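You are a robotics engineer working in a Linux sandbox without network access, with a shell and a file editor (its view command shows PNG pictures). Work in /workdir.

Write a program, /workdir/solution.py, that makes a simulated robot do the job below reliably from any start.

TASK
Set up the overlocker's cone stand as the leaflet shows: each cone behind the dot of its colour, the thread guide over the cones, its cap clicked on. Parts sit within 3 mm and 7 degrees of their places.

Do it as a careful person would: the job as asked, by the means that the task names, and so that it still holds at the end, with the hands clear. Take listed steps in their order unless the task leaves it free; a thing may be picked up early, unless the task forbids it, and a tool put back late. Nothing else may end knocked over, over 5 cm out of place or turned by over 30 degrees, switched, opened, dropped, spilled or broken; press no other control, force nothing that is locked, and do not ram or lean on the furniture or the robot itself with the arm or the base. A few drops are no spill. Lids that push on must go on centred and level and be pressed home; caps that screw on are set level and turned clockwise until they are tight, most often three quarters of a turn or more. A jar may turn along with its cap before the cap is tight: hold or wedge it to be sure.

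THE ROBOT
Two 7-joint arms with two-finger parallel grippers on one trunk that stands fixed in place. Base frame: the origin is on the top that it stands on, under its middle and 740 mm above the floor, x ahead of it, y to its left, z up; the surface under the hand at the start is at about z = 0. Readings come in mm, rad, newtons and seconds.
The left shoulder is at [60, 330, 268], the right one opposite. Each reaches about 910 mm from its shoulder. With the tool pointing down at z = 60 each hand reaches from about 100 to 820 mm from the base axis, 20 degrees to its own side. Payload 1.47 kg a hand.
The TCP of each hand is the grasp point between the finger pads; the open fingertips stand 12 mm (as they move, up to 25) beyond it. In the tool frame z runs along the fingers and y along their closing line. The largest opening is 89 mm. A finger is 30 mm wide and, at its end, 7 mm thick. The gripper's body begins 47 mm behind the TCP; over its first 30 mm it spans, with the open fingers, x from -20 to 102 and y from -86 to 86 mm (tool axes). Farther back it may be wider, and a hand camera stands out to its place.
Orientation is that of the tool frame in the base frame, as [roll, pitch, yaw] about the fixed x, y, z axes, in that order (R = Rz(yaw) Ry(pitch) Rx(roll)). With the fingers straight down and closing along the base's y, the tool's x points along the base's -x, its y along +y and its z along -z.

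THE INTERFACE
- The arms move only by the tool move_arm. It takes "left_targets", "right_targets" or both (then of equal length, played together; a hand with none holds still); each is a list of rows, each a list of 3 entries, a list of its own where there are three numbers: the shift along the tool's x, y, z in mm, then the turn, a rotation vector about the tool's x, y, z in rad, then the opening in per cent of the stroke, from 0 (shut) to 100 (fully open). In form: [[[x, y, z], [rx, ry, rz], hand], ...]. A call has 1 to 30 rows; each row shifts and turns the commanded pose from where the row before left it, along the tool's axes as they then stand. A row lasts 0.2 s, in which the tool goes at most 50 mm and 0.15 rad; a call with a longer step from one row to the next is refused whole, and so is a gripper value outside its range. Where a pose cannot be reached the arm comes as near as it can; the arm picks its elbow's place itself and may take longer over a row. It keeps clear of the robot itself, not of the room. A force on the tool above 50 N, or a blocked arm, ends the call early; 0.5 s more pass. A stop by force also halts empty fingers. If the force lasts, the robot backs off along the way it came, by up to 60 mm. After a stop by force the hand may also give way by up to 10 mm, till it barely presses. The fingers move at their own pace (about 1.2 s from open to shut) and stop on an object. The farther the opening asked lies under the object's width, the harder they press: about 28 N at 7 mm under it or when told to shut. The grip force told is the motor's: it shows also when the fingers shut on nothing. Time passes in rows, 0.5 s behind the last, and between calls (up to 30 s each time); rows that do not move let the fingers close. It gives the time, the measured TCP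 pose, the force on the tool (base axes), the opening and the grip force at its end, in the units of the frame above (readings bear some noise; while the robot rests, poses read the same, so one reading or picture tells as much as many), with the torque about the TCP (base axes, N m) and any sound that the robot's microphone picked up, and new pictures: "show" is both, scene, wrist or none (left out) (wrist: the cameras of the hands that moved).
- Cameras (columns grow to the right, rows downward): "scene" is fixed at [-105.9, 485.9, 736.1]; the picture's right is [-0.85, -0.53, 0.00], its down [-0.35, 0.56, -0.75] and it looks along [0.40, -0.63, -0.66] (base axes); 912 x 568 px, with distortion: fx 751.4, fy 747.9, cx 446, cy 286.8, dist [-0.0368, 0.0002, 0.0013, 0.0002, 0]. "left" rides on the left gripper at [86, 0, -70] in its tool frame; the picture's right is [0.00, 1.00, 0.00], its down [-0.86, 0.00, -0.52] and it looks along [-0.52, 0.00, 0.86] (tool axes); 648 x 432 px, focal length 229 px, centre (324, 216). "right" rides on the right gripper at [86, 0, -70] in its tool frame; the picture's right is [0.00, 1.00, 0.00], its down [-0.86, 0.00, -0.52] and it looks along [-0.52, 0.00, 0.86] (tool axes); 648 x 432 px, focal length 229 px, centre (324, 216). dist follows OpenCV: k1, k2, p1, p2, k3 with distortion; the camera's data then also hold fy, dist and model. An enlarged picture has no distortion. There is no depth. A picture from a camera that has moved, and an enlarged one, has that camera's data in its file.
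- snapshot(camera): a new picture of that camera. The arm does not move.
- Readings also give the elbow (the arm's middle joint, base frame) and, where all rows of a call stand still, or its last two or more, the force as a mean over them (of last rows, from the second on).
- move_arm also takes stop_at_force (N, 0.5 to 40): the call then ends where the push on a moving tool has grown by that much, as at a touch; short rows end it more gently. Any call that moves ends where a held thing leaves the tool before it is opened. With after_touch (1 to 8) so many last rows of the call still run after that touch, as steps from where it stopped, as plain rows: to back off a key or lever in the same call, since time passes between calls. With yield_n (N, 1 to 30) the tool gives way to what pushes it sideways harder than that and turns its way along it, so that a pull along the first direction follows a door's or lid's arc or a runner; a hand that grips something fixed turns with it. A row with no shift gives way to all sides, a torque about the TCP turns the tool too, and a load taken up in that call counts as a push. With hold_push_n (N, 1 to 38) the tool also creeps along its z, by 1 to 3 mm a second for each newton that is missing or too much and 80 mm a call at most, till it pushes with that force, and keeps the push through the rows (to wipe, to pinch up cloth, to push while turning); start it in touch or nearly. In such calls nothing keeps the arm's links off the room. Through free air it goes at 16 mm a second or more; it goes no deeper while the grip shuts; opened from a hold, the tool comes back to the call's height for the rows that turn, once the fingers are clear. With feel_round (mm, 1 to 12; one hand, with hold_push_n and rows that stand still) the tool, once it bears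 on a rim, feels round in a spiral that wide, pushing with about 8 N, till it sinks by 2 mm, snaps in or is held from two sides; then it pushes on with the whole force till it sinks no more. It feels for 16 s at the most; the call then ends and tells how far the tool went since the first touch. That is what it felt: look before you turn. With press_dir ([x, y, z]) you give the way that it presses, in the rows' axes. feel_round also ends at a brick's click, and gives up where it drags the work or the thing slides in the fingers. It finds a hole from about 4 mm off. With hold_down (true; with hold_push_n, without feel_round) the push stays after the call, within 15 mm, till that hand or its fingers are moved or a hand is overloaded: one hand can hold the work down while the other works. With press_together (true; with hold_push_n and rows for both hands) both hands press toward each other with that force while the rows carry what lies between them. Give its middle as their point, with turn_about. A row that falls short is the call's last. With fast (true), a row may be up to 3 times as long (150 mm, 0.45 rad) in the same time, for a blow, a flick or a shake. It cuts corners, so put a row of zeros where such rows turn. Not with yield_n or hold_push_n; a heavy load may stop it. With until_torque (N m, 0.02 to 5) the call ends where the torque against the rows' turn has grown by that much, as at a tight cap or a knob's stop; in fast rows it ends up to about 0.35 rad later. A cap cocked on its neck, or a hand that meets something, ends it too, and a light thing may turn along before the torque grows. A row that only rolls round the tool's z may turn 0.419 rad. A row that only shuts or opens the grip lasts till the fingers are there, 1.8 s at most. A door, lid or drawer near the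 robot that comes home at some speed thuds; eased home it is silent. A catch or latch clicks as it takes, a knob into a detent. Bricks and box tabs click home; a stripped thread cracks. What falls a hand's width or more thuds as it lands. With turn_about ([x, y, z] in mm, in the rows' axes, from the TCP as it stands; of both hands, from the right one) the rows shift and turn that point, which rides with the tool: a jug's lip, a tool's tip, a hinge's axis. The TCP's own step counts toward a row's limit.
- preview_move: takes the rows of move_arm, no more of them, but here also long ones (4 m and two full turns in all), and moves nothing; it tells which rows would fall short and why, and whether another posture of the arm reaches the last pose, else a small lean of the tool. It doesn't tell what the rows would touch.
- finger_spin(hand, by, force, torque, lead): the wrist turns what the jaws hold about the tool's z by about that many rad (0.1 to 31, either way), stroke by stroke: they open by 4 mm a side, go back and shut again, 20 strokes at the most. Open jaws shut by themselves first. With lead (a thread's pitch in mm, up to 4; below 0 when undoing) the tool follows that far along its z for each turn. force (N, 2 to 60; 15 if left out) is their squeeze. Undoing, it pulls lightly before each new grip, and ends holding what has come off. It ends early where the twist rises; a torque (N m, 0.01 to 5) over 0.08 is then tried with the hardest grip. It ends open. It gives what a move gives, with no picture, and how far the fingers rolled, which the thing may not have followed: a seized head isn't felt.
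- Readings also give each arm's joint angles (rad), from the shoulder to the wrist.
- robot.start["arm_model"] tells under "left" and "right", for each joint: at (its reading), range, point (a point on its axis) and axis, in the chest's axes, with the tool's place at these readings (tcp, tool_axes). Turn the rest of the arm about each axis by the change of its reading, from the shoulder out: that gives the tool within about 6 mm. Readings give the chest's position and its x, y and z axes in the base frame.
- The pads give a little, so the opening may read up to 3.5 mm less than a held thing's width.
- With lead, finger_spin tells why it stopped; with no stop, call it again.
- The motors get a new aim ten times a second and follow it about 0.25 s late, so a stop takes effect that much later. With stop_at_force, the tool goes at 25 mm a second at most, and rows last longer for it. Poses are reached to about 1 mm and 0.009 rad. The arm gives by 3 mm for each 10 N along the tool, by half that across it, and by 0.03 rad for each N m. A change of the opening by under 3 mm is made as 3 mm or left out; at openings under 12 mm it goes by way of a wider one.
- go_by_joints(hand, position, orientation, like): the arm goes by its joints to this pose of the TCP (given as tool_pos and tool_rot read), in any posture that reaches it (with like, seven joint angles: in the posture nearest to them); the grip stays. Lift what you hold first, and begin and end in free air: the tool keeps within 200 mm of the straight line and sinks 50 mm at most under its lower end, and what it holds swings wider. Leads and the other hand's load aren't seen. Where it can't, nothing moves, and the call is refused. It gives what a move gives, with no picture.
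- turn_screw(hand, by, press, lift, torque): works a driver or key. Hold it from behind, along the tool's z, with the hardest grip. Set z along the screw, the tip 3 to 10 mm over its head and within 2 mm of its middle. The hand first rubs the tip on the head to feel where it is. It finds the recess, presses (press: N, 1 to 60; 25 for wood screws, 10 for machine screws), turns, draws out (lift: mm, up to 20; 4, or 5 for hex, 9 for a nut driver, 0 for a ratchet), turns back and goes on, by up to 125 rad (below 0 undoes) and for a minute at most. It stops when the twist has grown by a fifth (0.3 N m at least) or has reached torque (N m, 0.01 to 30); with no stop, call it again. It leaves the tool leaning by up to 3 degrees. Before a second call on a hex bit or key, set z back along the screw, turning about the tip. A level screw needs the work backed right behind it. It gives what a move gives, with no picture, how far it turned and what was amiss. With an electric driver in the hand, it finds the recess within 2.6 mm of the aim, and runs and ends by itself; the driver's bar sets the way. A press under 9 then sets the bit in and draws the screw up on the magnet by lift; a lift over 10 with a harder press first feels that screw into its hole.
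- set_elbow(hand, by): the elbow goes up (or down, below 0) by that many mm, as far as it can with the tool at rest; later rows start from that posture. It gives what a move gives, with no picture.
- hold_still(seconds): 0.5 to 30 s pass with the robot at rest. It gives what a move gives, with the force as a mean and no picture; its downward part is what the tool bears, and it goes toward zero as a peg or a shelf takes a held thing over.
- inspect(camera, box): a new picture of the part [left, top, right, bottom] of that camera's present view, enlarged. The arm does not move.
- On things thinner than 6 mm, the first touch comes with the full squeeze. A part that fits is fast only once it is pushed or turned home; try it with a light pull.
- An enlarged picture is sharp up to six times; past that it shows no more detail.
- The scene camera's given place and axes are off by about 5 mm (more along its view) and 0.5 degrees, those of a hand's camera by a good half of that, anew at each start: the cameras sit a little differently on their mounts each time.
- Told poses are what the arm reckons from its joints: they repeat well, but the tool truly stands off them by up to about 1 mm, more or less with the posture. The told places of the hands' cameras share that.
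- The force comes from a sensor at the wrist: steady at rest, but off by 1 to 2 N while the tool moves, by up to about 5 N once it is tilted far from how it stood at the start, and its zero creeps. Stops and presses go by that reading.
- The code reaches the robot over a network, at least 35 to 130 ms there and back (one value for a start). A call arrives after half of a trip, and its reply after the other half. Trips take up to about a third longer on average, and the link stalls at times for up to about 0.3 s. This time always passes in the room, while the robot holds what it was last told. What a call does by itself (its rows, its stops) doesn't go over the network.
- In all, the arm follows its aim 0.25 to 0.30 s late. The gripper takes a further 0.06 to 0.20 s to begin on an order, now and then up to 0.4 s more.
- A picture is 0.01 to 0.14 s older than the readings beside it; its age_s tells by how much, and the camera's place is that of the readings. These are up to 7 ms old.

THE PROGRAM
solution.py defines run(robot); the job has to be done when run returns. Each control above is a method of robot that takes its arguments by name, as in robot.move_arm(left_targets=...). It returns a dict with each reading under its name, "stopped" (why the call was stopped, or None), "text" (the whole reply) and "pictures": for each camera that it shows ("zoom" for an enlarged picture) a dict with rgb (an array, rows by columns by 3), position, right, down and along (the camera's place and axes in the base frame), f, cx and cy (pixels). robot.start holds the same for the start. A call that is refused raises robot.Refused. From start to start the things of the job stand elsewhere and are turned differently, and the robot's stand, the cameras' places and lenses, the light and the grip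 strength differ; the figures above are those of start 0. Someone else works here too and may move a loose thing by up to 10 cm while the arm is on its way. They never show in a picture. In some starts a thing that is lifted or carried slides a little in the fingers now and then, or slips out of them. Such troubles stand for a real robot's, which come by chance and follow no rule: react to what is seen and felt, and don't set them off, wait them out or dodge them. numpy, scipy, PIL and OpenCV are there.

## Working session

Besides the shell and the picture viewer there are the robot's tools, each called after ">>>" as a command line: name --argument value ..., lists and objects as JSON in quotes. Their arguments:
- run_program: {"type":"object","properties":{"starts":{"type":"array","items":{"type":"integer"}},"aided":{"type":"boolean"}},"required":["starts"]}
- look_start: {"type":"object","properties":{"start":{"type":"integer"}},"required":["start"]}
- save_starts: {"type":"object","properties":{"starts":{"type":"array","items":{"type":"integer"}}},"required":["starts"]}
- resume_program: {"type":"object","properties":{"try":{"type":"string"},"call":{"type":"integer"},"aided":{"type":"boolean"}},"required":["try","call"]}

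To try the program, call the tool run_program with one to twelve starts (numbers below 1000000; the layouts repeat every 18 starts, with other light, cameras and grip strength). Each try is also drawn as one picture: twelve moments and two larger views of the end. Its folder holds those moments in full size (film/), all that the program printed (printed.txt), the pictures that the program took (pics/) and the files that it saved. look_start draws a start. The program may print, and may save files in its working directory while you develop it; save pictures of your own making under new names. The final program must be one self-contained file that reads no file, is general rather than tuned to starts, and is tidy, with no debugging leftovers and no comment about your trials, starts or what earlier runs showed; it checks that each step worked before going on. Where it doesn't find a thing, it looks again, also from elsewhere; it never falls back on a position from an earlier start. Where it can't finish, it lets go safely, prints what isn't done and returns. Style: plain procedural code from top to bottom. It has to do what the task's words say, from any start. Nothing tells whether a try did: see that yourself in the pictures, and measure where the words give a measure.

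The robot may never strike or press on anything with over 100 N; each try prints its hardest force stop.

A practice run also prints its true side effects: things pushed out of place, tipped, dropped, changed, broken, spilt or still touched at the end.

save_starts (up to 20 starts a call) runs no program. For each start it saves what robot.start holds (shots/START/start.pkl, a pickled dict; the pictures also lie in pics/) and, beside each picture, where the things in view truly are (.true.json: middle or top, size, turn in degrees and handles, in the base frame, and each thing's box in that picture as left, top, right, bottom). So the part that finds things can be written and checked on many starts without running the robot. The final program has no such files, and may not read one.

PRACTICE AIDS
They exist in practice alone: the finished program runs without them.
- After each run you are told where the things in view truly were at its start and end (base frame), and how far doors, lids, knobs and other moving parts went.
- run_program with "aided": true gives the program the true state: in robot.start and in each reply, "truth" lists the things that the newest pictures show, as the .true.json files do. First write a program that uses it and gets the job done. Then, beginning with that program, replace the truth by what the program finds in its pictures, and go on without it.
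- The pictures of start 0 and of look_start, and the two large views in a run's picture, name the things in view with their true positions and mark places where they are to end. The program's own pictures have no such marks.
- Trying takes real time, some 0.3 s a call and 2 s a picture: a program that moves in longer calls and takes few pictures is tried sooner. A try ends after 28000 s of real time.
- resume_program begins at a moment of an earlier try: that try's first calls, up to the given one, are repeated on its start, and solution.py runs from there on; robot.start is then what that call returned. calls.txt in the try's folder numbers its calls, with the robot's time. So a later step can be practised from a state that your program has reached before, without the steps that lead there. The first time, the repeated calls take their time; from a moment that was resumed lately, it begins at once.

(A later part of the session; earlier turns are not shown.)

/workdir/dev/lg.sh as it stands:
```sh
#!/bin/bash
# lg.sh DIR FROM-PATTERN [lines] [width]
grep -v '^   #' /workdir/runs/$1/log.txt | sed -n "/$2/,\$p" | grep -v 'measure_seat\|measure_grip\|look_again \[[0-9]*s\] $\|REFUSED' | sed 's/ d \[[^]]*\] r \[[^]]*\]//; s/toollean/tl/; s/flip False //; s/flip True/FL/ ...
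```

View /workdir/tmp/m.png

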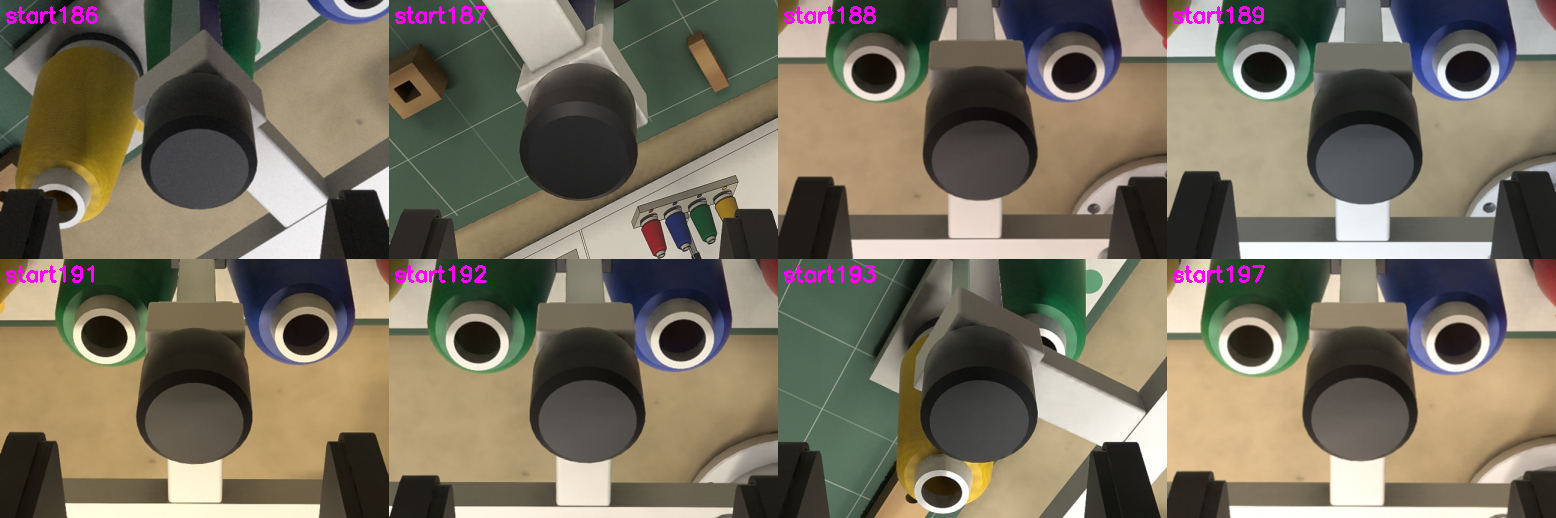

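```bash
cd /workdir && cat src/e_job.py; dev/lg.sh runs/040_start187 '== cap 0' 90 200
```

```text
# ---------------------------------------------------------------- taking and placing a part

def is_holding(job, hand, kind):
    narrowest = max(2.5, HANDLING[kind].width - 9)
    return job.now[hand + '_gripper_force'] > 1.5 and narrowest < job.now[hand + '_grip_width'] < HANDLING[kind].widest


def let_go(job, hand, opening):
    job.held, job.tries = None, 0
    set_fingers(job, hand, opening)


def take(job, plan):
    """Looks at the part again and again on the way to it, and lifts it, unless the looks call for another plan."""
    hand, handling = plan.hand, HANDLING[plan.item.kind]
    job.trying, plan.item.pose = ((hand, plan.take.flipped), plan.take.tool), plan.pose
    travel(job, hand, raised(job, plan.take.tool), plan.take.flipped)
    job.opening[hand] = handling.wide
    if not look_again(job, plan):
        return
    item = plan.item
    if not in_reach(job, hand, plan.take.tool):
        job.barred.append(job.trying)
        return
    standoff = fingertips(handling.width) - moved(inverse(plan.grip), CORNERS[item.kind])[:, 2].min()
    caution = {'step': 5, 'touch': 6} if lean(item.pose) > 0.3 else {}
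    # From close by, a cap that lies can look like one that stands; from high above it does not.
    for height in (200, 50) if item.kind == 'cap' and plan.put else (50,):
        if line(job, hand, shift(z=standoff + height) @ plan.take.tool, **caution):
            raise Mishap('the hand met something on the way down')
        if not measure_loose(job, hand, item):
            raise Mishap('it is not where it was seen')
        fresh = stances(job, hand, item.kind, item.pose, plan.grip, item, plan.take.tool).get(plan.take.flipped)
        if not fresh or fresh.cost > plan.take.cost + 15:
            job.barred.append(job.trying)
            rise(job, hand)
            return
    plan.take, tool = fresh, fresh.tool
    line(job, hand, tool @ shift(z=-standoff - 12))
    if fresh.opening != handling.wide:
        set_fingers(job, hand, fresh.opening)
    # The fingers feel for the ground beside a thing that lies on it.
    lying = 0.9 < lean(item.pose) < 2.3
    line(job, hand, shift(z=-2 * lying) @ tool, step=3 if lying else 5, touch=4 if lying else 6)
    if tool_pose(job, hand)[2, 3] > tool[2, 3] + 3:
        raise Mishap('the fingers met something on the way down')
    set_fingers(job, hand, handling.squeeze if plan.put else max(0, handling.squeeze - 3))
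    job.now = job.robot.hold_still(seconds=1.2)
    if not is_holding(job, hand, item.kind):
        raise Mishap('the fingers did not close on it as they should')
    forget(job, item)
    if is_at_home(job, item):
        job.refuted.append(item)
    job.held = plan
    if line(job, hand, shift(z=28) @ job.aim[hand], step=5, touch=12):
        job.held = None
        raise Mishap('it does not come free')
    rise(job, hand, hang_of(plan.grip))


def drag_out(job, item):
    """Draws or pushes a part that leaves the fingers no room into the open. Returns False if there is no way to."""
    forget(job, item)
    take_stock(job)
    plan = plan_drag(job, item) if item.kind == 'felt' and lean(item.pose) < 1.2 else plan_shove(job, item)
    job.things.append(item)
    if plan is None:
        return False
    hand, tool = plan.hand, plan.take.tool
    job.trying, job.opening[hand] = ((hand, plan.take.flipped), tool), 40
    travel(job, hand, raised(job, tool), plan.take.flipped)
    line(job, hand, shift(z=100) @ tool)
    seen = middle(item)
    if measure_loose(job, hand, item) and np.linalg.norm(middle(item) - seen) < 16:
        tool = shift(*middle(item) - seen) @ tool
        set_fingers(job, hand, 0)
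        line(job, hand, shift(z=15) @ tool)
        line(job, hand, shift(z=-10) @ tool, step=2, touch=3)
        line(job, hand, shift(*plan.way) @ job.aim[hand], step=3, touch=12)
        item.pose = shift(*plan.way) @ item.pose
        line(job, hand, shift(z=90) @ job.aim[hand])
        set_fingers(job, hand, 40)
        measure_loose(job, hand, item)
    rise(job, hand)
    return True


def carry(job, plan, pose):
    """Brings the held part over a pose. Returns the stance there."""
    take_stock(job)
    put = stances(job, plan.hand, plan.item.kind, pose, plan.grip).get(plan.take.flipped)
    if put is None:
        raise Mishap('the hand has no room there')
    job.trying = (plan.hand, put.flipped), put.tool
    travel(job, plan.hand, raised(job, put.tool, hang_of(plan.grip)), put.flipped)
    return put


def set_down(job, plan, pose):
    """Lowers the held part till it rests at this pose, and lets it go."""
    hand, kind = plan.hand, plan.item.kind
    put = carry(job, plan, pose)
    pose = pose @ turn(z=put.spin)
    line(job, hand, shift(z=50) @ pose @ plan.grip)
    measure_grip(job, plan)
    if is_at_home(job, thing(kind, pose)) and kind != 'guide':
        if not ease_in(job, hand, kind, pose, plan.grip):
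            raise Mishap('it does not go into its stand')
    else:
        line(job, hand, shift(z=35) @ pose @ plan.grip)
        line(job, hand, shift(z=-3) @ pose @ plan.grip, step=3, touch=3)
    let_go(job, hand, put.opening)
    job.things.append(thing(kind, fallen(kind, pose), plan.item.colour, DOUBTFUL))
    take_stock(job)
    rise(job, hand)


def put_back(job, plan):
    """Sets the held part down where it came from, or else on a clear piece of the mat."""
    kind, pose = plan.item.kind, plan.item.pose
    rise(job, plan.hand, hang_of(plan.grip))
    take_stock(job)
    if job.tries > 3 or plan.take.flipped not in stances(job, plan.hand, kind, pose, plan.grip):
        rests = rests_in(kind, plan.grip) + [np.eye(4)]
        pose = next(clear_places(job, plan, rests, job.aim[plan.hand]), [pose])[0]
    set_down(job, plan, pose)


def ease_in(job, hand, kind, seat, grip):
    """Lowers the held part into its seat by feel. Returns whether it went all the way."""
    handling = HANDLING[kind]
    mouth, bottom = handling.depth, handling.short

    def height():
        return (inverse(seat) @ tool_pose(job, hand) @ inverse(grip))[2, 3]

    def lower(to, step):
        way = seat[:3, 2] * (to - (inverse(seat) @ job.aim[hand] @ inverse(grip))[2, 3])
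        return line(job, hand, shift(*way) @ job.aim[hand], step, touch=5)

    # A hole in the plate is found by sliding. What stands on the plate would give way, and is felt for in separate touches.
    is_firm = kind in ('pin', 'thick mast')
    for aside in [(0, 0, 0)] if is_firm else [(0, 0, 0), *disc(2.2, 0)[[20, 0, 13, 33, 27, 7]]]:
        line(job, hand, shift(*aside) @ seat @ shift(z=mouth + 7) @ grip)
        if lower(mouth - 12, 1.5) and height() > mouth - 8:
            press(job, hand, seat, 9, **{'feel_round': 4} if is_firm else {'yield_n': 2})
        if height() < max(mouth - 7, 0.64 * mouth) or 'snap' in job.heard:
            break
        line(job, hand, shift(z=14) @ job.aim[hand])
    else:
        return False
    for _ in range(4):
        if height() < bottom + 10 or not lower(bottom + 6, 5):
            if not lower(bottom if bottom else -6, 2):
                return True
        if height() < bottom + 3:
            return True
        press(job, hand, seat, 10, seconds=0.8, yield_n=2)
    return height() < bottom + 3


def click_on(job, hand, seat):
    """Presses the held cap till it snaps. Returns whether it did."""
    for force in (16, 26):
        if 'snap' not in job.heard:
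            press(job, hand, seat, force, seconds=1.6)
    return 'snap' in job.heard


def true_up(job, plan, slot, spin):
    """Centres a held cone, which has play on its holder, now that it shows right beside the plate."""
    for _ in range(2):
        measure_grip(job, plan)
        measure_seat(job, plan, slot)
        goal = job.seat @ spin @ plan.grip
        if apart(goal, tool_pose(job, plan.hand)) < 0.9:
            return
        line(job, plan.hand, shift(z=5) @ goal, step=3, touch=6)
        line(job, plan.hand, shift(z=-4) @ goal, step=1.5, touch=4)


def count_in(job, placed, slot):
    forget(job, placed)
    job.built.append(placed)
    job.fitted[placed.kind, slot] = placed
    if placed.kind == 'cone' or all((placed.kind, other) in job.fitted for other in range(len(SLOTS))):
        for item in like_things(job):
            forget(job, item)
    take_stock(job)


def put_in(job, plan, slot):
    """Carries the held part to its seat, fits it, lets go, and looks whether it sits there."""
    hand, kind = plan.hand, plan.item.kind
    handling = HANDLING[kind]
    put = carry(job, plan, job.seat @ shift(z=handling.short))
    spin = turn(z=put.spin)
    # The guide's arm would hide the mast from the camera, so that look is from one side.
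    aside = 35 if kind == 'guide' else 0
    job.heard = ''
    for attempt in range(2):
        for gap in handling.gaps:
            line(job, hand, job.seat @ spin @ shift(0, aside, handling.depth + gap) @ plan.grip)
            measure_grip(job, plan, attempt + job.tries > 0)
            measure_seat(job, plan, slot)
        if aside or plan.grip[2, 2] > -0.98:
            line(job, hand, job.seat @ spin @ shift(z=handling.depth + 25) @ plan.grip)
        is_in = ease_in(job, hand, kind, job.seat @ spin, plan.grip)
        if kind == 'cap':
            is_in = 'snap' in job.heard or is_in and click_on(job, hand, job.seat)
        if is_in:
            break
        line(job, hand, shift(z=handling.depth + 15) @ job.aim[hand])
    else:
        raise Mishap('it does not go into its seat')
    if kind == 'cone':
        true_up(job, plan, slot, spin)
    let_go(job, hand, put.opening)
    placed = thing(kind, job.seat, plan.item.colour)
    top = job.seat[2, 3] + max(handling.height, handling.depth)
    line(job, hand, shift(z=top + 65 - job.aim[hand][2, 3]) @ job.aim[hand])
    if not sits(job, hand, placed, slot) and kind != 'cap':
        raise Mishap('it does not sit in its place')
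    count_in(job, placed, slot)
    rise(job, hand)


def recover(job):
    """Gets the hands clear after a mishap.

    A part that is still held is kept for another try or two and then put back; one that got away
    is looked for.
    """
    plan = job.held
    kind = plan.item.kind if plan else job.wanted[0]
    job.aim = {hand: tool_pose(job, hand) for hand in SHOULDERS}
    if plan and not is_holding(job, plan.hand, kind):
        job.held = job.trying = None
    if job.trying:
        job.barred.append(job.trying)
        job.trying = None
    if job.held:
        job.tries += 1
        rise(job, plan.hand, hang_of(plan.grip))
        if job.tries >= 3:
            put_back(job, plan)
        return
    for hand in job.at_work:
        let_go(job, hand, max(job.opening[hand], HANDLING[kind].narrow))
        rise(job, hand)
    look_around(job, min(job.at_work))


def is_threaded(job, item):
    """Whether a felt has fallen onto a pin; the pin would come up with it."""
    return item.kind == 'felt' and any(apart(pin.pose, item.pose) < 8 for pin in job.built if pin.kind == 'pin')


def advance(job, slot):
    """Takes the wanted part one stage nearer to its seat. Returns False if there is no way to."""
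    items = like_things(job)
    for item in items:
        is_there = np.linalg.norm(item.pose[:3, 3] - job.seat[:3, 3]) < (12 if item.kind == 'guide' else 4)
        if is_there and lean(item.pose) < 0.15 and item.score > 0.48 and item.kind != 'cap':
            count_in(job, item, slot)
            return True
    if not job.held:
        take_stock(job)
        items = [item for item in items if not is_threaded(job, item)]
        in_the_way = [item for item in items if apart(shift(*middle(item)), job.seat) < 60]
        urgent = [item for item in items if (lean(item.pose) > 0.9 or item.pose[2, 3] > 25) and not is_doubtful(job, item)]
        plan = plan_part(job, in_the_way or urgent, job.seat) or plan_part(job, in_the_way or items, job.seat)
        if plan is None and any(drag_out(job, item) for item in in_the_way or items if item.kind == 'felt'):
            return True
        stuck = [item for item in in_the_way or items if not is_doubtful(job, item)]
        plan = plan or plan_clearing(job, stuck)
        if plan is None:
            return any(drag_out(job, item) for item in stuck if lean(item.pose) > 0.9)
        take(job, plan)
    if job.held and job.held.put:
        put_in(job, job.held, slot)
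    elif job.held:
        set_down(job, job.held, job.held.stop)
    return True


def fit_part(job, kind, slot):
    """Gets one part into its place, trying afresh after each mishap. Returns whether it is there."""
    job.wanted = kind, job.dots[slot] if kind == 'cone' else None
    job.seat, job.barred, job.trying = seat_of(job, kind, slot), [], None
    surveys, troubled = 0, False
    for _ in range(30):
        try:
            if troubled:
                recover(job)
            troubled = False
            if not advance(job, slot):
                surveys += 1
                if surveys > 4:
                    break
                for item in like_things(job):
                    forget(job, item)
                    job.refuted.append(item)
                job.refuted = job.refuted * (surveys != 3)
                survey(job, surveys)
        except Exception as mishap:
            print(f'{kind} {slot + 1}: {mishap}')
            troubled = True
        if (kind, slot) in job.fitted:
            return True
    return False


def stand_clear(job):
    """Puts back what is still held and takes the hands out of the way."""
    for _ in range(3):
        try:
            job.aim = {hand: tool_pose(job, hand) for hand in SHOULDERS}
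            if job.held:
                job.tries += 2
                put_back(job, job.held)
            for hand in job.at_work:
                set_fingers(job, hand, max(job.opening[hand], 30))
                rise(job, hand)
                park(job, hand)
            return
        except Exception as mishap:
            print(f'standing clear: {mishap}')


# Each row is filled from the end that is farther from where its parts lie, so that nothing is carried over it.
STEPS = ([(kind, slot) for kind, order in (('pin', 1), ('felt', -1), ('holder', -1), ('cone', 1)) for slot in range(4)[::order]]
         + [(kind, 0) for kind in ('thick mast', 'thin mast', 'guide', 'cap')])


def run(robot):
    job = SimpleNamespace(robot=robot, now=robot.start, heard='', at_work=set(SHOULDERS), held=None, tries=0,
                          things=[], built=[], fitted={}, refuted=[], clutter=np.zeros((0, 3)), tallest=180.0,
                          wanted=None, seat=None, wall=np.inf, lenses={}, whites={}, opening={hand: STROKE for hand in SHOULDERS},
                          mounts={hand: np.eye(4) for hand in SHOULDERS})
    job.aim = {hand: tool_pose(job, hand) for hand in SHOULDERS}
    to_do = list(STEPS)
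    try:
        get_bearings(job)
        while to_do and fit_part(job, *to_do[0]):
            to_do.pop(0)
    except Exception as mishap:
        print(mishap)
    stand_clear(job)
    if to_do:
        print('Not done:', ', '.join(f'{kind} {slot + 1}' for kind, slot in to_do))
    else:
        print('The cone stand is set up.')grep: /workdir/runs/runs/040_start187/log.txt: No such file or directory
```

```bash
cd /workdir && dev/lg.sh 040_start187 '== cap 0' 140 200; cat runs/040_start187/printed.txt | tail -8
```

```text
== cap 0 real 1246 cpu 94
 take cap(429,-646,12) L1.57 s0.52 right cost 141 stop [ 356. -460.2 20.6] L1.6 tl 0.00 pitch 1.57 
 v117 loose [1s] cap(428,-647,12) L1.57 s0.64 True
 take cap(428,-647,12) L1.57 s0.64 right cost 84 stop [ 399.7 -560.9 12.2] L0.3 tl 0.77 pitch -0.80 
 v119 loose [1s] cap(429,-647,12) L1.57 s0.65 True
cap 1: the fingers met something on the way down
 v120 look_around [0s] 
 take cap(429,-647,12) L1.57 s0.65 right cost 124 stop [ 399.7 -560.9 12.2] L0.3 tl 0.77 pitch -0.80 
 v122 loose [2s] cap(429,-647,12) L1.57 s0.64 True
cap 1: the fingers met something on the way down
 v123 look_around [0s] 
 take cap(429,-647,12) L1.57 s0.64 right cost 141 stop [ 389.7 -557.9 20.6] L1.6 tl 0.00 pitch 1.57 
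 v125 loose [1s] cap(429,-645,13) L1.68 s0.66 True
 take cap(400,-558,21) L1.57 s0.45 right cost 81 stop [ 366. -528.3 12.2] L0.3 tl 0.52 pitch -1.05 
 v128 loose [2s] cap(401,-553,21) L1.57 s0.62 True
 take cap(366,-525,22) L0.30 s0.45 right cost 5 put tl 0.30 pitch -0.00 
 v131 loose [2s] cap(364,-531,20) L2.99 s0.56 True
 take cap(364,-531,20) L2.99 s0.56 right cost 145 stop [ 359. -532.4 20.6] L1.6 tl 0.40 pitch -2.59 
 v133 loose [1s] cap(365,-532,19) L3.08 s0.67 True
 take cap(366,-525,21) L1.57 s0.45 right cost 77 stop [ 366. -525.3 8.8] L0.0 tl 0.52 pitch 1.05 
 v136 loose [1s] cap(364,-526,21) L1.56 s0.66 True
 take cap(366,-525,19) s0.45 right cost 3 put tl 0.00 pitch -0.00 
 v139 loose [1s] cap(366,-526,19) s0.66 True
 v140 loose [1s] cap(366,-525,19) s0.62 True
 v143 sits [0s] cap(300,-200,267) s0.67 True
The cone stand is set up.
```

View /workdir/runs/040_start187/film.png

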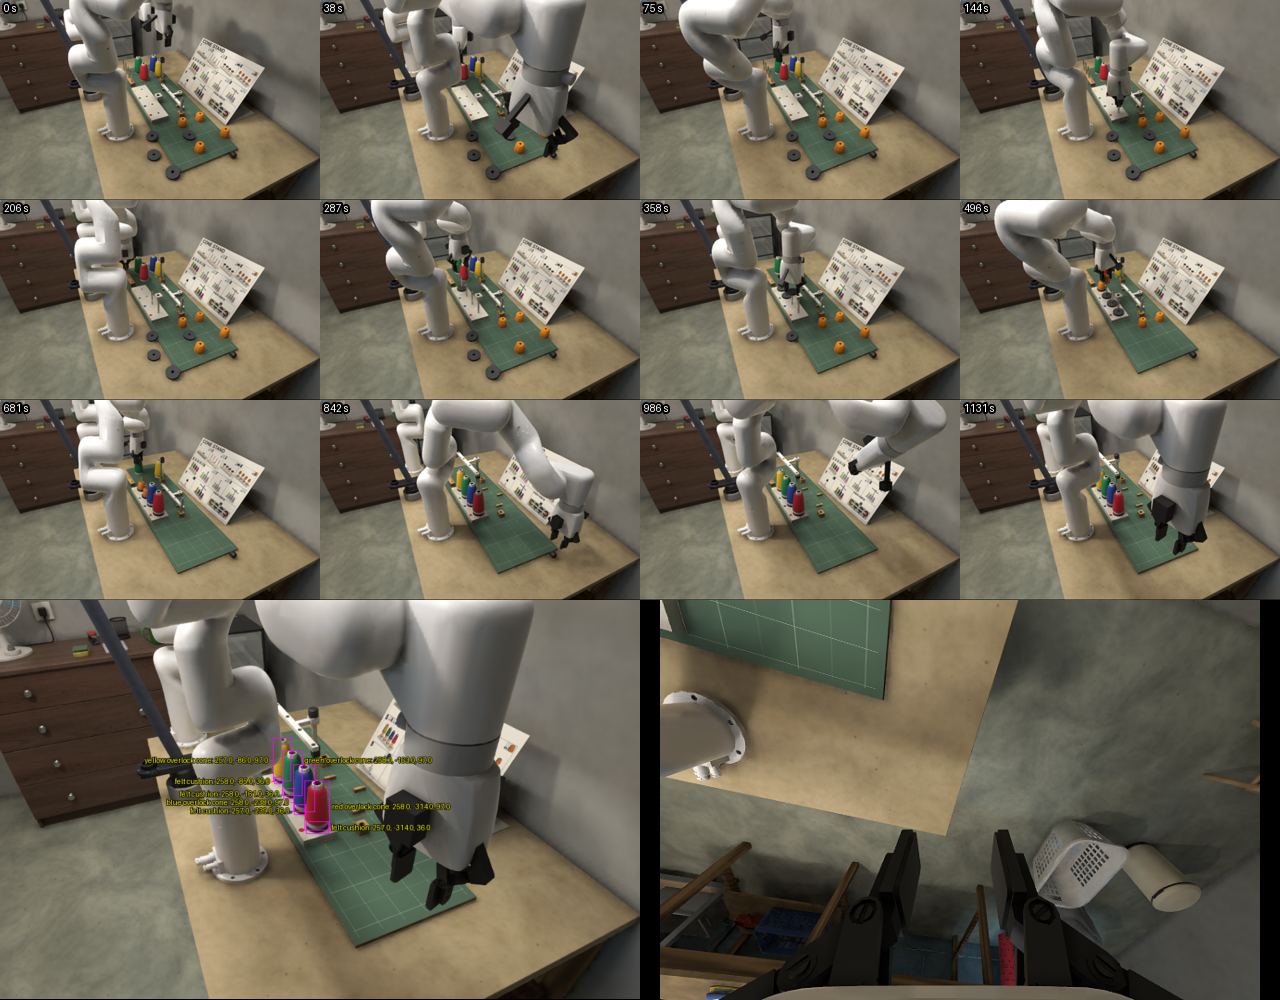

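```bash
cd /workdir && cat src/c1_fit.py; sed -n 1,200p src/c2_find.py
```

```text
# ---------------------------------------------------------------- fitting a shape to pictures

BODIES = {kind: [np.unique(ConvexHull(np.vstack([ring[::1 + len(ring) // 40] for ring in rings])).equations.round(4), axis=0)
                 for rings, _ in shape] for kind, shape in SHAPES.items()}


def project(view, points):
    """The pixels where points show, and how many pixels make a millimetre there."""
    local = (points - view.camera[:3, 3]) @ view.camera[:3, :3]
    scale = view.f / np.maximum(local[..., 2:], 5)
    return local[..., :2] * scale + view.centre, scale[..., 0]


def sample(image, pixels):
    return cv2.remap(image, pixels.astype(np.float32), None, cv2.INTER_LINEAR)


def blot(mask, pixels):
    cv2.fillConvexPoly(mask, cv2.convexHull(pixels.round().astype(np.int32)), 0)


def view_of(job, hand, reply):
    """A hand camera's picture, with where it was taken from and which of it is clear of the hand."""
    picture = reply['pictures'].get('zoom') or reply['pictures'][hand]
    camera = shift(*picture['position'])
    camera[:3, :3] = np.c_[picture['right'], picture['down'], picture['along']]
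    view = SimpleNamespace(hand=hand, camera=camera @ job.mounts[hand], f=picture['f'], rgb=picture['rgb'],
                           centre=np.array([picture['cx'], picture['cy']]) - 0.5, edges={}, tints={},
                           clear=np.pad(np.ones(np.subtract(picture['rgb'].shape[:2], 6), np.float32), 3))
    half = job.now[hand + '_grip_width'] / 2
    finger = np.vstack([oblong(31, 10, fingertips(2 * half) + 1, 0, half + 4.5),
                        oblong(33, 26, -25, 0, half + 12.5), oblong(33, 26, -60, 0, half + 12.5)])
    knuckle = np.vstack([oblong(38, 24, -12, 0, half + 16), oblong(38, half + 30, -60, 0, half / 2 + 35)])
    palm = np.vstack(block(72, 130, -80, -46, -4))
    for corners in (finger, finger * [1, -1, 1], knuckle, knuckle * [1, -1, 1], palm):
        blot(view.clear, project(view, moved(tool_pose(job, hand), corners))[0])
    return view


def is_behind(eye, points, pose, planes):
    """Which of the points a convex body hides from the eye."""
    heights = moved(inverse(pose), np.vstack([eye, points])) @ planes[:, :3].T + planes[:, 3] + 0.25
    start, end = heights[0], heights[1:]
    crossing = start / (start - end + 1e-9)
    enters = np.where(start > 0, np.where(end > 0, 2, crossing), 0).max(axis=1)
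    leaves = np.where((start <= 0) & (end > 0), crossing, 1).min(axis=1)
    return enters < leaves


def in_sight(view, points, items):
    """Which of the points are in the picture and hidden neither by the hand nor by these things."""
    pixels, _ = project(view, points)
    seen = sample(view.clear, pixels[None])[0] > 0.5
    low, high = pixels[seen].min(axis=0, initial=1e6), pixels[seen].max(axis=0, initial=-1e6)
    for item in items:
        covered, _ = project(view, moved(item.pose, CORNERS[item.kind]))
        if (covered.min(axis=0) < high).all() and (covered.max(axis=0) > low).all():
            for planes in BODIES[item.kind]:
                seen[seen] = ~is_behind(view.camera[:3, 3], points[seen], item.pose, planes)
    return seen


def outline(view, item, others):
    """Points on the edges that a thing shows in a picture, and the pixel directions across these edges."""
    lines = []
    for rings, edges in SHAPES[item.kind]:
        corners = np.vstack(rings)
        pixels, _ = project(view, moved(item.pose, corners))
        lines += [corners[cv2.convexHull(pixels.astype(np.float32), returnPoints=False)[:, 0]]] + edges
    lines = [moved(item.pose, along_edges(line, max(2.5, np.ptp(CORNERS[item.kind]) / 100))) for line in lines]
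    starts, ends = np.vstack(lines), np.vstack([np.roll(line, -1, axis=0) for line in lines])
    seen = in_sight(view, (starts + ends) / 2, [item] + others)
    along = unit(project(view, ends[seen])[0] - project(view, starts[seen])[0])
    return (starts + ends)[seen] / 2, along[:, ::-1] * [1, -1]


def edge_strength(view, blur, pixels, across):
    """How clearly, from 0 to 1, the picture changes in the direction `across` at each row of pixels."""
    blur = round(max(1.0, blur))
    if blur not in view.edges:
        smooth = cv2.GaussianBlur(view.rgb + np.float32(12), (0, 0), blur)
        level = cv2.GaussianBlur(smooth, (0, 0), 2 * blur)
        red, green, blue = np.moveaxis((cv2.Sobel(smooth, -1, 1, 0) + 1j * cv2.Sobel(smooth, -1, 0, 1)) / level, 2, 0)
        squares = (0.3 * blur) ** 2 * ((red + green + blue) ** 2 / 9 + 2 * (red - green) ** 2 + 2 * (blue - green) ** 2)
        view.edges[blur] = np.dstack([squares.real, squares.imag]).astype(np.float32)
    doubled = np.c_[across[:, 0] ** 2 - across[:, 1] ** 2, 2 * across[:, 0] * across[:, 1]]
    step = np.sqrt(np.maximum(0, np.einsum('ijk,ik->ij', sample(view.edges[blur], pixels), doubled)))
    return step / (step + 0.1)


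def match_edges(view, item, others, reach):
    """Pairs the thing's outline with the nearest edges of the picture, up to `reach` mm away.

    Gives the points, the normals of the planes through the eye that they should lie in, and the
    weights of these pairs; None where the thing is out of sight.
    """
    points, across = outline(view, item, others)
    if len(points) < 8:
        return None
    pixels, scale = project(view, points)
    steps = np.linspace(-1, 1, 25)
    probes = pixels[:, None] + across[:, None] * (np.maximum(reach * scale, 1.5)[:, None] * steps)[..., None]
    strength = edge_strength(view, np.median(scale) * reach / 7, probes, across)
    peaks = (strength >= np.roll(strength, 1, axis=1)) & (strength >= np.roll(strength, -1, axis=1))
    merit = (strength * peaks * np.exp(-steps ** 2))[:, 1:-1]
    found = probes[np.arange(len(points)), merit.argmax(axis=1) + 1]
    normals = np.c_[across, -np.sum(across * (found - view.centre), axis=1) / view.f] @ view.camera[:3, :3].T
    return SimpleNamespace(view=view, points=points, across=across, normals=normals, weights=merit.max(axis=1),
                           noise=np.maximum(reach / 4, 0.5 / scale))


def misfit(match, motion):
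    """The weighted gaps between matched edges once the thing has moved; wild ones count for little."""
    gaps = np.sum((moved(motion, match.points) - match.view.camera[:3, 3]) * match.normals, axis=1) / match.noise
    return match.weights * gaps / np.sqrt(1 + gaps ** 2 / 2) * np.sqrt(min(1, 60 / len(gaps)))


def change_in(frame, change):
    """The motion in the base frame for a shift and a turn in this frame's axes."""
    return frame @ shift(*change[:3]) @ turn(*change[3:]) @ inverse(frame)


def scan(views, item, others, frame, span):
    """Shifts the thing, by up to `span` along the frame's axes, to where its outline meets most edges."""
    step = max(1.2, max(span) / (8 if min(span) else 12))
    grid = np.stack(np.meshgrid(*[step * np.arange(-(size // step), size // step + 1) for size in span]), axis=-1)
    shifts = grid.reshape(-1, 3) @ frame[:3, :3].T
    score = -0.03 * np.linalg.norm(shifts, axis=1) / max(span)
    for view in views:
        points, across = outline(view, item, others)
        if len(points) >= 8:
            few = slice(None, None, 1 + len(points) // 200)
            pixels, scale = project(view, points[few, None] + shifts)
            score += edge_strength(view, 0.5 * step * np.median(scale), pixels, across[few]).mean(axis=0)
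    item.pose = shift(*shifts[score.argmax()]) @ item.pose


def fit(views, item, others, frame, slack, span=None):
    """Moves the thing so that its outline lies on the pictures' edges. Returns how well it does, 0 to 1.

    `slack` tells how far off the thing's pose is likely to be, as shifts along and turns about the
    axes of `frame`; `span` asks for a wider search first.
    """
    guess = item.pose
    if span:
        scan(views, item, others, frame, span)
    frame = item.pose @ inverse(guess) @ frame
    start, slack, amounts = item.pose, np.array(slack, float), np.zeros(6)
    for reach in (4, 2.5, 2.5, 1.5, 1.0, 0.7):
        matches = [match for view in views for match in [match_edges(view, item, others, reach)] if match]
        if not matches:
            return 0.0
        undo = start @ inverse(item.pose)

        def residuals(amounts):
            motion = change_in(frame, amounts * slack) @ undo
            return np.concatenate([misfit(match, motion) for match in matches] + [amounts])

        amounts = least_squares(residuals, amounts, method='lm', max_nfev=40).x
        item.pose = change_in(frame, amounts * slack) @ start
    return np.concatenate([match.weights for match in matches]).mean()


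def calibrate(job, hand, views):
    """Works out how a camera really sits on its mount, from its pictures of the plate from all round."""
    for span in (18, 5):
        sights = []
        for view in views:
            seen = thing('plate', job.plate.pose)
            if fit([view], seen, [], seen.pose, (5, 5, 10, 0.01, 0.01, 0.01), (span, span, span)) > 0.33:
                sights.append((match_edges(view, seen, [], 1.5), inverse(seen.pose)))

        def poses(amounts):
            return (change_in(np.eye(4), amounts[:6] * (4, 4, 10, 0.006, 0.006, 0.006)),
                    change_in(job.plate.pose, amounts[6:] * (8, 8, 0, 0, 0, 0.03)) @ job.plate.pose)

        def residuals(amounts):
            mount, pose = poses(amounts)
            return np.concatenate([misfit(match, match.view.camera @ inverse(match.view.camera @ mount) @ pose @ undo)
                                   for match, undo in sights] + [amounts])

        mount, job.plate.pose = poses(least_squares(residuals, np.zeros(12)).x)
        job.mounts[hand] = job.mounts[hand] @ mount
        for view in views:
            view.camera = view.camera @ mount


# ---------------------------------------------------------------- finding things by their colour

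CELL = 3.0                                  # the table is searched in squares of this size

# The lowest and the highest redness, blueness and brightness of each tint, against white.
TINTS = {
    'white': ((-0.13, -0.07, -0.65), (0.07, 0.18, 9)),
    'shaded white': ((-0.13, -0.11, -1.5), (0.08, 0.25, 9)),
    'steel': ((-0.14, -0.07, -1.6), (0.2, 0.25, 9)),
    'dark': ((-0.14, -0.11, -9), (0.14, 0.3, -0.55)),
    'olive': ((-0.45, -0.26, -9), (-0.15, 0, -0.1)),
    'table': ((0.01, -0.35, -9), (0.2, -0.06, 9)),
    'wood': ((0.12, -0.55, -9), (0.33, -0.18, 9)),
    'orange': ((0.27, -9, -9), (0.8, -0.3, 9)),
    'red': ((0.85, -0.3, -9), (9, 9, 9)),
    'blue': ((-0.7, 0.45, -9), (0.2, 9, 9)),
    'green': ((-9, -9, -9), (-0.6, 0, 9)),
    'yellow': ((0, -9, -9), (0.31, -0.8, 9)),
}
TINT_OF = {'mat': 'olive', 'plate': 'white', 'rack': 'wood', 'low block': 'wood', 'tall block': 'wood',
           'pin': 'steel', 'felt': 'dark', 'holder': 'orange', 'thick mast': 'steel',
           'thin mast': 'steel', 'guide': 'white', 'cap': 'dark'}

# By how much a thing may be tipped over when it is at rest.
RESTS = {'pin': [0, 1.571], 'felt': [0, 1.571], 'holder': [0, 1.692, np.pi], 'cone': [0, 1.669],
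         'thick mast': [0, 1.556], 'thin mast': [0, 1.524], 'cap': [0, 1.571, np.pi]}
TOPS = {'pin': 100, 'thick mast': 165, 'thin mast': 89}         # the height of the face that shows upright steel


def log_colours(rgb):
    """Redness, blueness and brightness, such that a change of light only adds a constant."""
    red, green, blue = np.moveaxis(np.log(rgb + np.float32(4)), -1, 0)
    return np.stack([red - green, blue - green, green], axis=-1)


def balance(job, hand, views):
    """Learns what white looks like in one camera: as the lightest patches that are not burnt out."""
    pixels = np.vstack([view.rgb[:len(view.rgb) // 2].reshape(-1, 3) for view in views])
    pixels = pixels[pixels.max(axis=1) < 250]
    lightness = pixels.min(axis=1)
    job.whites[hand] = np.median(log_colours(pixels[lightness >= np.percentile(lightness, 97)]), axis=0)
    for view in views:
        view.tints = {}


def has_tint(job, view, colours, tint):
    return cv2.inRange(colours - job.whites[view.hand], *np.array(TINTS[tint], float)) > 0


def stands_out(job, view, colours):
    """Where a picture differs from the coloured mat or table round it, or is darker than the white plate."""
    size = 1 + 2 * int(view.f / 12)
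    background = log_colours(cv2.medianBlur(view.rgb, size))
    differs = np.linalg.norm((colours - background) * [1, 1, 0.8], axis=2) > 0.1
    differs = np.uint8(differs & ~has_tint(job, view, background, 'steel'))
    darker = np.uint8(cv2.morphologyEx(colours[..., 2], cv2.MORPH_BLACKHAT, np.ones((size, size))) > 0.3)
    off_plate = np.ones_like(darker)
    blot(differs, project(view, moved(job.plate.pose, np.vstack(block(89, 307, 0, PLATE, -7))))[0])
    blot(off_plate, project(view, moved(job.plate.pose, oblong(83, 301, PLATE, -7)))[0])
    return np.where(off_plate, differs, cv2.morphologyEx(darker, cv2.MORPH_CLOSE, np.ones((size // 9, size // 9)))) > 0


def tinted(job, view, tint):
    """1 where the picture has this tint. Steel also has to stand out from what it lies on."""
    if tint not in view.tints:
        colours = log_colours(cv2.GaussianBlur(view.rgb, (0, 0), 0.7))
        mask = has_tint(job, view, colours, tint)
        if 'white' in tint:                     # burnt-out and very dim pixels have no hue to go by
            mask |= view.rgb.min(axis=2) > 225
        elif tint == 'dark':
            mask |= colours[..., 2] < job.whites[view.hand][2] - 2.1
        elif tint == 'steel':
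            mask &= stands_out(job, view, colours)
        view.tints[tint] = np.packbits(mask)
    return np.unpackbits(view.tints[tint], count=view.clear.size).reshape(view.clear.shape).astype(np.float32)


def ground(job, points, margin=0.0):
    """The height of the table, or of the mat or the plate, under these points or within a margin of them."""
    heights = np.zeros(points.shape[:-1])
    for item in job.built:
        if item.kind in ('mat', 'plate'):
            (low, high), _ = SHAPES[item.kind][0]
            level = moved(inverse(item.pose), points)[..., :2]
            inside = ((level > low[2, :2] - margin) & (level < low[0, :2] + margin)).all(axis=-1)
            heights[inside] = np.maximum(heights[inside], item.pose[2, 3] + high[0, 2])
    return heights


def ground_grid(job, low, high):
    """Points all over the ground between two corners."""
    x, y = np.meshgrid(np.arange(low[0], high[0], CELL), np.arange(low[1], high[1], CELL))
    grid = np.dstack([x, y, np.zeros_like(x)])
    grid[..., 2] = ground(job, grid)
    return grid


def bare(view, known):
    """1 where a picture shows neither the hand nor one of the known things; the mat and the plate are ground."""
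    clear = view.clear.copy()
    for item in known:
        for rings, _ in SHAPES[item.kind][item.kind in ('mat', 'plate'):]:
            blot(clear, project(view, moved(item.pose, np.vstack(rings)))[0])
    return cv2.erode(clear, np.ones((2 + int(view.f / 80),) * 2))


def votes(job, views, grid, tint, heights, known=()):
    """For each point of the grid, the share of the pictures that show the tint at all these heights over it."""
    total, weight = np.zeros((2, *grid.shape[:2]), np.float32)
    for view in views:
        clear = bare(view, known)
        spots = [project(view, grid + [0, 0, height]) for height in heights]
        seen = np.min([sample(clear, pixels) for pixels, _ in spots], axis=0) * spots[0][1] ** 2
        total += seen * np.min([sample(tinted(job, view, tint), pixels) for pixels, _ in spots], axis=0)
        weight += seen
    return total / (weight + 0.02)


def room_at(job, point):
    """How far a point is inside the part of the table where loose things can be."""
    return min(cv2.pointPolygonTest(job.table, point[:2], True), point[0] + 25, job.wall - 110 - point[0],
               np.linalg.norm(list(FEET.values()) - point[:2], axis=1).min() - 60,
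               np.min(np.linalg.norm(job.clutter[:, :2] - point[:2], axis=1) - 0.3 * job.clutter[:, 2], initial=999) - 3)


def resting(kind, tip):
    """The pose of a thing that rests tipped over by this angle, with its main body over the origin."""
    pose = turn(y=tip) @ shift(*-MIDDLES[kind])
    return shift(z=-moved(pose, CORNERS[kind])[:, 2].min()) @ pose


def is_round(kind, pose):
    """Whether a thing in this pose looks the same however it is turned about the vertical."""
    return len(SHAPES[kind][0][0][0]) > 4 and bool(abs(pose[2, 2]) > 0.8)


def hunches(job, views, grid, kind, tint, tip, count):
    """The poses in which a thing's footprint best covers patches of its tint on the table."""
    rest = resting(kind, tip)
    bodies = [moved(rest, np.vstack(rings)) for rings, _ in SHAPES[kind]]
    size, height = np.linalg.norm(np.vstack(bodies)[:, :2], axis=1).max(), bodies[0][:, 2].max()
    heights = [0.2 * height, 0.85 * height] if height > 30 else [0.8 * height]
    if kind in TOPS and not tip:
        heights = [TOPS[kind]]
    shares = votes(job, views, grid, tint, heights, job.things + job.built + COLUMNS)
    half = int(size / CELL) + 5
    yaws = [0] if is_round(kind, rest) else np.arange(0, np.pi, min(0.26, 8 / size))
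    flips = [0] if is_round(kind, rest) or kind in (*TOPS, 'felt') else [0, np.pi]
    if kind in COMES_IN.values():
        yaws = [heading(job.plate.pose)]        # the wooden stands lie square with the plate
    best, best_yaw = np.zeros((2, *shares.shape), np.float32)
    for yaw in yaws:
        free = np.ones((2 * half + 1, 2 * half + 1), np.float32)
        for body in bodies:
            blot(free, moved(turn(z=yaw), body)[:, :2] / CELL + half)
        footprint, margin = 1 - free, free - cv2.erode(free, np.ones((7, 7)))
        kernel = footprint / footprint.sum() - margin / margin.sum()
        score = cv2.filter2D(shares, -1, kernel, borderType=cv2.BORDER_CONSTANT)
        best_yaw[score > best], best = yaw, np.maximum(best, score)
    peaks = np.argwhere((best == cv2.dilate(best, np.ones((11, 11)))) & (best > 0.12))
    peaks = [tuple(peak) for peak in peaks if room_at(job, grid[tuple(peak)]) > 0]
    return [shift(*grid[peak]) @ turn(z=best_yaw[peak] + flip) @ rest
            for peak in sorted(peaks, key=lambda peak: -best[peak])[:count] for flip in flips]


def homes(job, kind):
    """Where a kind of part stands in its wooden stand."""
    spots = [shift(0, y) for y in RACK] if kind == 'pin' else [shift(z=REST * (kind == 'guide'))]
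    return [item.pose @ spot for item in job.built if item.kind == COMES_IN.get(kind) for spot in spots]


def is_at_home(job, item):
    facing = 0.99 if item.kind == 'guide' else -2
    return lean(item.pose) < 0.5 and any(apart(home, item.pose) < 8 and home[:3, 0] @ item.pose[:3, 0] > facing
                                         for home in homes(job, item.kind))


def is_doubtful(job, item):
    return item.score < DOUBTFUL - 0.1 * is_at_home(job, item)


def beside(job, item):
    """Everything that is known but this thing, and but the mat, which hides nothing."""
    return [other for other in job.things + job.built + COLUMNS if other is not item and other.kind != 'mat']


def inner_points(item):
    """Points inside a thing's main body; of the guide, inside its arm, which tells which way round it lies."""
    rings, _ = SHAPES[item.kind][item.kind == 'guide']
    corners = np.vstack([along_edges(ring, 20)[::1 + len(ring) // 10] for ring in rings])
    centre = (rings[0] + rings[-1]).mean(axis=0) / 2
    return moved(item.pose, np.vstack([centre + share * (corners - centre) for share in (0.5, 0.8)]))


def best_views(job, views, item):
    """The few pictures that show a good part of a thing largest."""
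    points = inner_points(item)
    shares = np.array([in_sight(view, points, beside(job, item)).mean() for view in views])
```

```bash
cd /workdir && sed -n 200,400p src/c2_find.py
```

```text
    shares = np.array([in_sight(view, points, beside(job, item)).mean() for view in views])
    merits = shares * (shares > 0.3) * [project(view, middle(item))[1] for view in views]
    return [views[index] for index in np.argsort(merits)[::-1][:4] if merits[index] > 0.3 * merits.max()]


def fill(job, views, item):
    """How much of a thing shows its tint, 0 to 1; 1 where the pictures show too little of it to tell."""
    points, count, shown = inner_points(item), 0, []
    tint = 'shaded white' if item.kind == 'guide' else item.colour or TINT_OF[item.kind]
    for view in views:
        seen = in_sight(view, points, beside(job, item))
        count += seen.sum()
        if item.kind == 'cone':                 # its tube is of another colour
            seen &= ~is_behind(view.camera[:3, 3], points, item.pose, BODIES['cone'][1])
        shown += list(sample(tinted(job, view, tint), project(view, points)[0][None])[0, seen])
    return np.mean(shown) if shown and count > 0.6 * len(points) else 1.0


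def land(job, item):
    """Moves a thing up or down till it rests on what is under it. Returns by how much."""
    points = moved(item.pose, SKINS[item.kind])
    lift = -points[:, 2].min()
    for other in job.things + job.built:
        corners = moved(other.pose, CORNERS[other.kind])
        if (corners.min(axis=0) < points.max(axis=0))[:2].all() and (corners.max(axis=0) > points.min(axis=0))[:2].all():
            for planes in BODIES[other.kind]:
                x, y, z = other.pose[:3, :3] @ planes[:, :3].T
                outside = moved(inverse(other.pose), points) @ planes[:, :3].T + planes[:, 3] + 3 * np.hypot(x, y)
                upward = z > -0.01
                ways_out = -outside / np.where(upward, np.maximum(z, 0.01), z)
                top, bottom = ways_out[:, upward].min(axis=1), ways_out[:, ~upward].max(axis=1)
                lift = top[(top > bottom) & (bottom < 15)].max(initial=lift)
    item.pose = shift(z=lift) @ item.pose
    return abs(lift)


def settle(job, views, item, span, lies_free, tilted=False):
    """Fits a thing at about the lean that it is thought to have. One that lies free must rest on something."""
    spin, others = 0.1 * (not is_round(item.kind, item.pose)), beside(job, item)
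    if item.kind == 'guide' and lies_free and not tilted:
        lay(job, item)
    slack = (3, 3, 4, 0.15, 0.15, spin) if tilted else (3, 3, 0.4, 0.008, 0.008, spin)
    item.score = fit(views, item, others, shift(*middle(item)), slack, (span, span, 0))
    lift = land(job, item) if lies_free else 0
    if 1 < lift < 30:
        slack = (3, 3, 0.4, 0.01 + 0.03 * tilted, 0.01 + 0.03 * tilted, spin)
        item.score = fit(views, item, others, shift(*middle(item)), slack, (2 + lift, 2 + lift, 0))
        lift = land(job, item)
    item.score *= lift < 3.5


def lay(job, item):
    """Tips a fallen pin, mast or guide about its middle till it rests as low as it can."""
    axes = item.pose[:3, :2].T * [[0.4], [1]] if item.kind == 'guide' else [unit(np.cross(item.pose[:3, 2], [0, 0, 1]))]
    for step, axis in product((0.09, 0.02), axes):
        trials = [thing(item.kind, change_in(shift(*middle(item)), (0, 0, 0, *axis * step * count)) @ item.pose)
                  for count in range(-4, 5)]
        for trial in trials:
            land(job, trial)
        item.pose = min(trials, key=lambda trial: moved(trial.pose, SKINS[item.kind])[:, 2].mean()).pose


def fit_rod(job, views, rod):
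    """Fits a fallen pin or mast by its tint, as its edges are faint; they only tell its two ends apart.

    Its score is how much more of it shows as steel than of the ground round it.
    """
    length, half = HANDLING[rod.kind].height, HANDLING[rod.kind].girth / 2
    ahead, aside = np.reshape(np.meshgrid(np.linspace(-0.15, 1.15, 27), [-half - 7, -half - 3, -3, 0, 3, half + 3, half + 7]), (2, -1))
    inside = (np.abs(ahead - 0.5) < 0.49) & (np.abs(aside) < half)
    known = [item for item in beside(job, rod) if TINT_OF.get(item.kind) != 'wood']
    masks = [(view, np.dstack([np.ones_like(view.clear), tinted(job, view, 'steel')]) * bare(view, known)[..., None])
             for view in views]
    for step in (4, 2.5, 1):
        lay(job, rod)
        across = unit(np.cross(rod.pose[:3, 2], [0, 0, 1]))
        points = rod.pose[:3, 3] + np.outer(ahead * length, rod.pose[:3, 2]) + np.outer(aside, across)
        frame = shift(*middle(rod)) @ turn(z=np.arctan2(across[1], across[0]))
        motions = np.array([change_in(frame, step * np.array([0.6 * x, 1.5 * y, 0, 0, 0, 0.015 * yaw]))
                            for x in range(-4, 5) for y in range(-6, 7) for yaw in range(-4, 5)])
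        tried = points @ motions[:, :3, :3].transpose(0, 2, 1) + motions[:, None, :3, 3]
        seen, shown = np.moveaxis(sum(sample(mask, project(view, tried)[0]) for view, mask in masks), 2, 0)
        shares = shown / np.maximum(seen, 1)
        scores = (shares[:, inside].sum(axis=1) / np.maximum(np.minimum(seen, 1)[:, inside].sum(axis=1), 0.8 * inside.sum())
                  - shares[:, ~inside].mean(axis=1))
        rod.pose = motions[scores.argmax()] @ rod.pose
    lay(job, rod)
    rod.score = scores.max()
    if rod.kind != 'pin' and rod.score > 0.3:
        ends = [thing(rod.kind, pose) for pose in (rod.pose, end_for_end(rod))]
        for end in ends:
            settle(job, views, end, 5, True)
        rod.pose = max(ends, key=lambda end: end.score).pose


def unsettle(job, views, item, guess):
    """Tries whether a thing leans on something instead, from several tilts; it takes a clearly better fit."""
    centre, to_beat = middle(thing(item.kind, guess)), item.score + 0.03
    sight = views[0].camera[:3, 3] - centre
    gentle = disc(0.15 if item.kind in COMES_IN else 0.35, 0)[::8]
    steep = disc(0.75, 0)[::5] if item.kind == 'felt' else []
    for tilt in [(0, 0, 0), *gentle, *steep]:
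        trial = thing(item.kind, shift(*centre) @ turn(*tilt) @ shift(*-centre) @ guess)
        if np.linalg.norm(tilt) > 0.5:
            trial.pose = shift(*sight / sight[2] * 15) @ trial.pose
        settle(job, views, trial, 10, True, True)
        if 0.36 < trial.score < 0.65:
            settle(job, views, trial, 4, True, True)
        if trial.score > to_beat:
            item.pose, item.score, to_beat = trial.pose, trial.score, trial.score
        if trial.score > 0.6:
            break


def rethink(job, views, item):
    """Tries all the ways in which a stubby thing can rest where it is, and takes the one that fits best."""
    spot, to_beat = shift(*middle(item)[:2]), item.score + 0.04
    for rest in (resting(item.kind, tip) for tip in RESTS[item.kind]):
        for yaw in [0] if is_round(item.kind, rest) else np.arange(16) * np.pi / 8:
            trial = thing(item.kind, spot @ turn(z=yaw) @ rest)
            land(job, trial)
            settle(job, views, trial, 10, True)
            if trial.score > to_beat:
                item.pose, item.score, to_beat = trial.pose, trial.score, trial.score


def rim_strength(view, rims):
    """How clearly a picture has an edge at each point of these like circles, one to a column."""
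    pixels, scale = project(view, rims)
    along = unit(np.roll(pixels[:, 0], 1, axis=0) - np.roll(pixels[:, 0], -1, axis=0))
    return edge_strength(view, 0.3 * scale.mean(), pixels, along[:, ::-1] * [1, -1])


def is_reversed(view, cap, before):
    """Whether a cap is fitted end for end: by the hole in its foot if an end shows, or else by how it was before."""
    facing = unit(view.camera[:3, 3] - middle(cap)) @ cap.pose[:3, 2]
    if abs(facing) < 0.45:
        return cap.pose[:3, 2] @ before[:3, 2] < 0
    rims = np.stack([disc(size, HANDLING['cap'].height * (facing > 0)) for size in np.arange(4, 6.6, 0.5)], axis=1)
    has_hole = rim_strength(view, moved(cap.pose, rims)).max(axis=1).mean() > 0.49
    return has_hole == (facing > 0)


def is_rod(item):
    """Whether a thing is a pin or a mast that has fallen over."""
    return item.kind in TOPS and lean(item.pose) > 0.9


def credit(job, views, item):
    """How far a fit is to be believed, 0 to 1, by the tint inside it. Upright steel mirrors the ground, and is rare."""
    if item.kind in TOPS:
        return 1.0 if is_rod(item) or is_at_home(job, item) or item.pose[2, 3] > 40 else 0.85
    return np.sqrt(fill(job, views, item))


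def overlap(item, other):
    least = 25 if item.kind == other.kind else 0 if other.kind == 'pin' and lean(other.pose) < 0.1 else 10
    return np.linalg.norm(middle(item) - middle(other)) < least


def find(job, views, grid, kind, colour=None, wanted=1, places=()):
    """Up to `wanted` things of one kind that the pictures show and that are not known yet.

    They are looked for at the given places, and, until enough are found for sure, all over the grid.
    """
    known = [item for item in job.things + job.built if (item.kind in HANDLING) == (kind in HANDLING)]
    found = []
    for anywhere in (False, True):
        poses = places if not anywhere else [
            pose for tip in RESTS.get(kind, [0])
            for pose in hunches(job, views, grid, kind, colour or TINT_OF[kind], tip, wanted + (7 if kind in TOPS and tip else 3))]
        trials = [thing(kind, pose, colour) for pose in poses]
        shown = [(item, near, item.pose) for item in trials if (near := best_views(job, views, item))]
        lie_free = anywhere and kind in HANDLING
        for item, near, _ in shown:
            if is_rod(item):
                fit_rod(job, near, item)
            else:
                settle(job, near, item, 12, lie_free)
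        for item, near, guess in shown:
            may_lean = lie_free and kind not in TOPS and (kind != 'felt' or lean(guess) < 0.9)
            if may_lean and not any(other.score > 0.52 and overlap(item, other) for other in trials):
                unsettle(job, near, item, guess)
        for item, near, _ in shown:
            item.score *= 0.7 ** sum(overlap(item, other) and item.pose[:3, 2] @ other.pose[:3, 2] > 0.85
                                     for other in job.refuted)
            item.score *= 1 if room_at(job, middle(item)) > (45 if is_rod(item) else 5) else 0.5
            item.score *= credit(job, near, item)
        for item in sorted(trials, key=lambda item: -item.score):
            if item.score > (0.3 if kind in HANDLING else 0.12) and not any(overlap(item, other) for other in known + found):
                found.append(item)
        if sum(not is_doubtful(job, item) for item in found) >= wanted:
            break
    return sorted(found, key=lambda item: is_doubtful(job, item))[:wanted]
```

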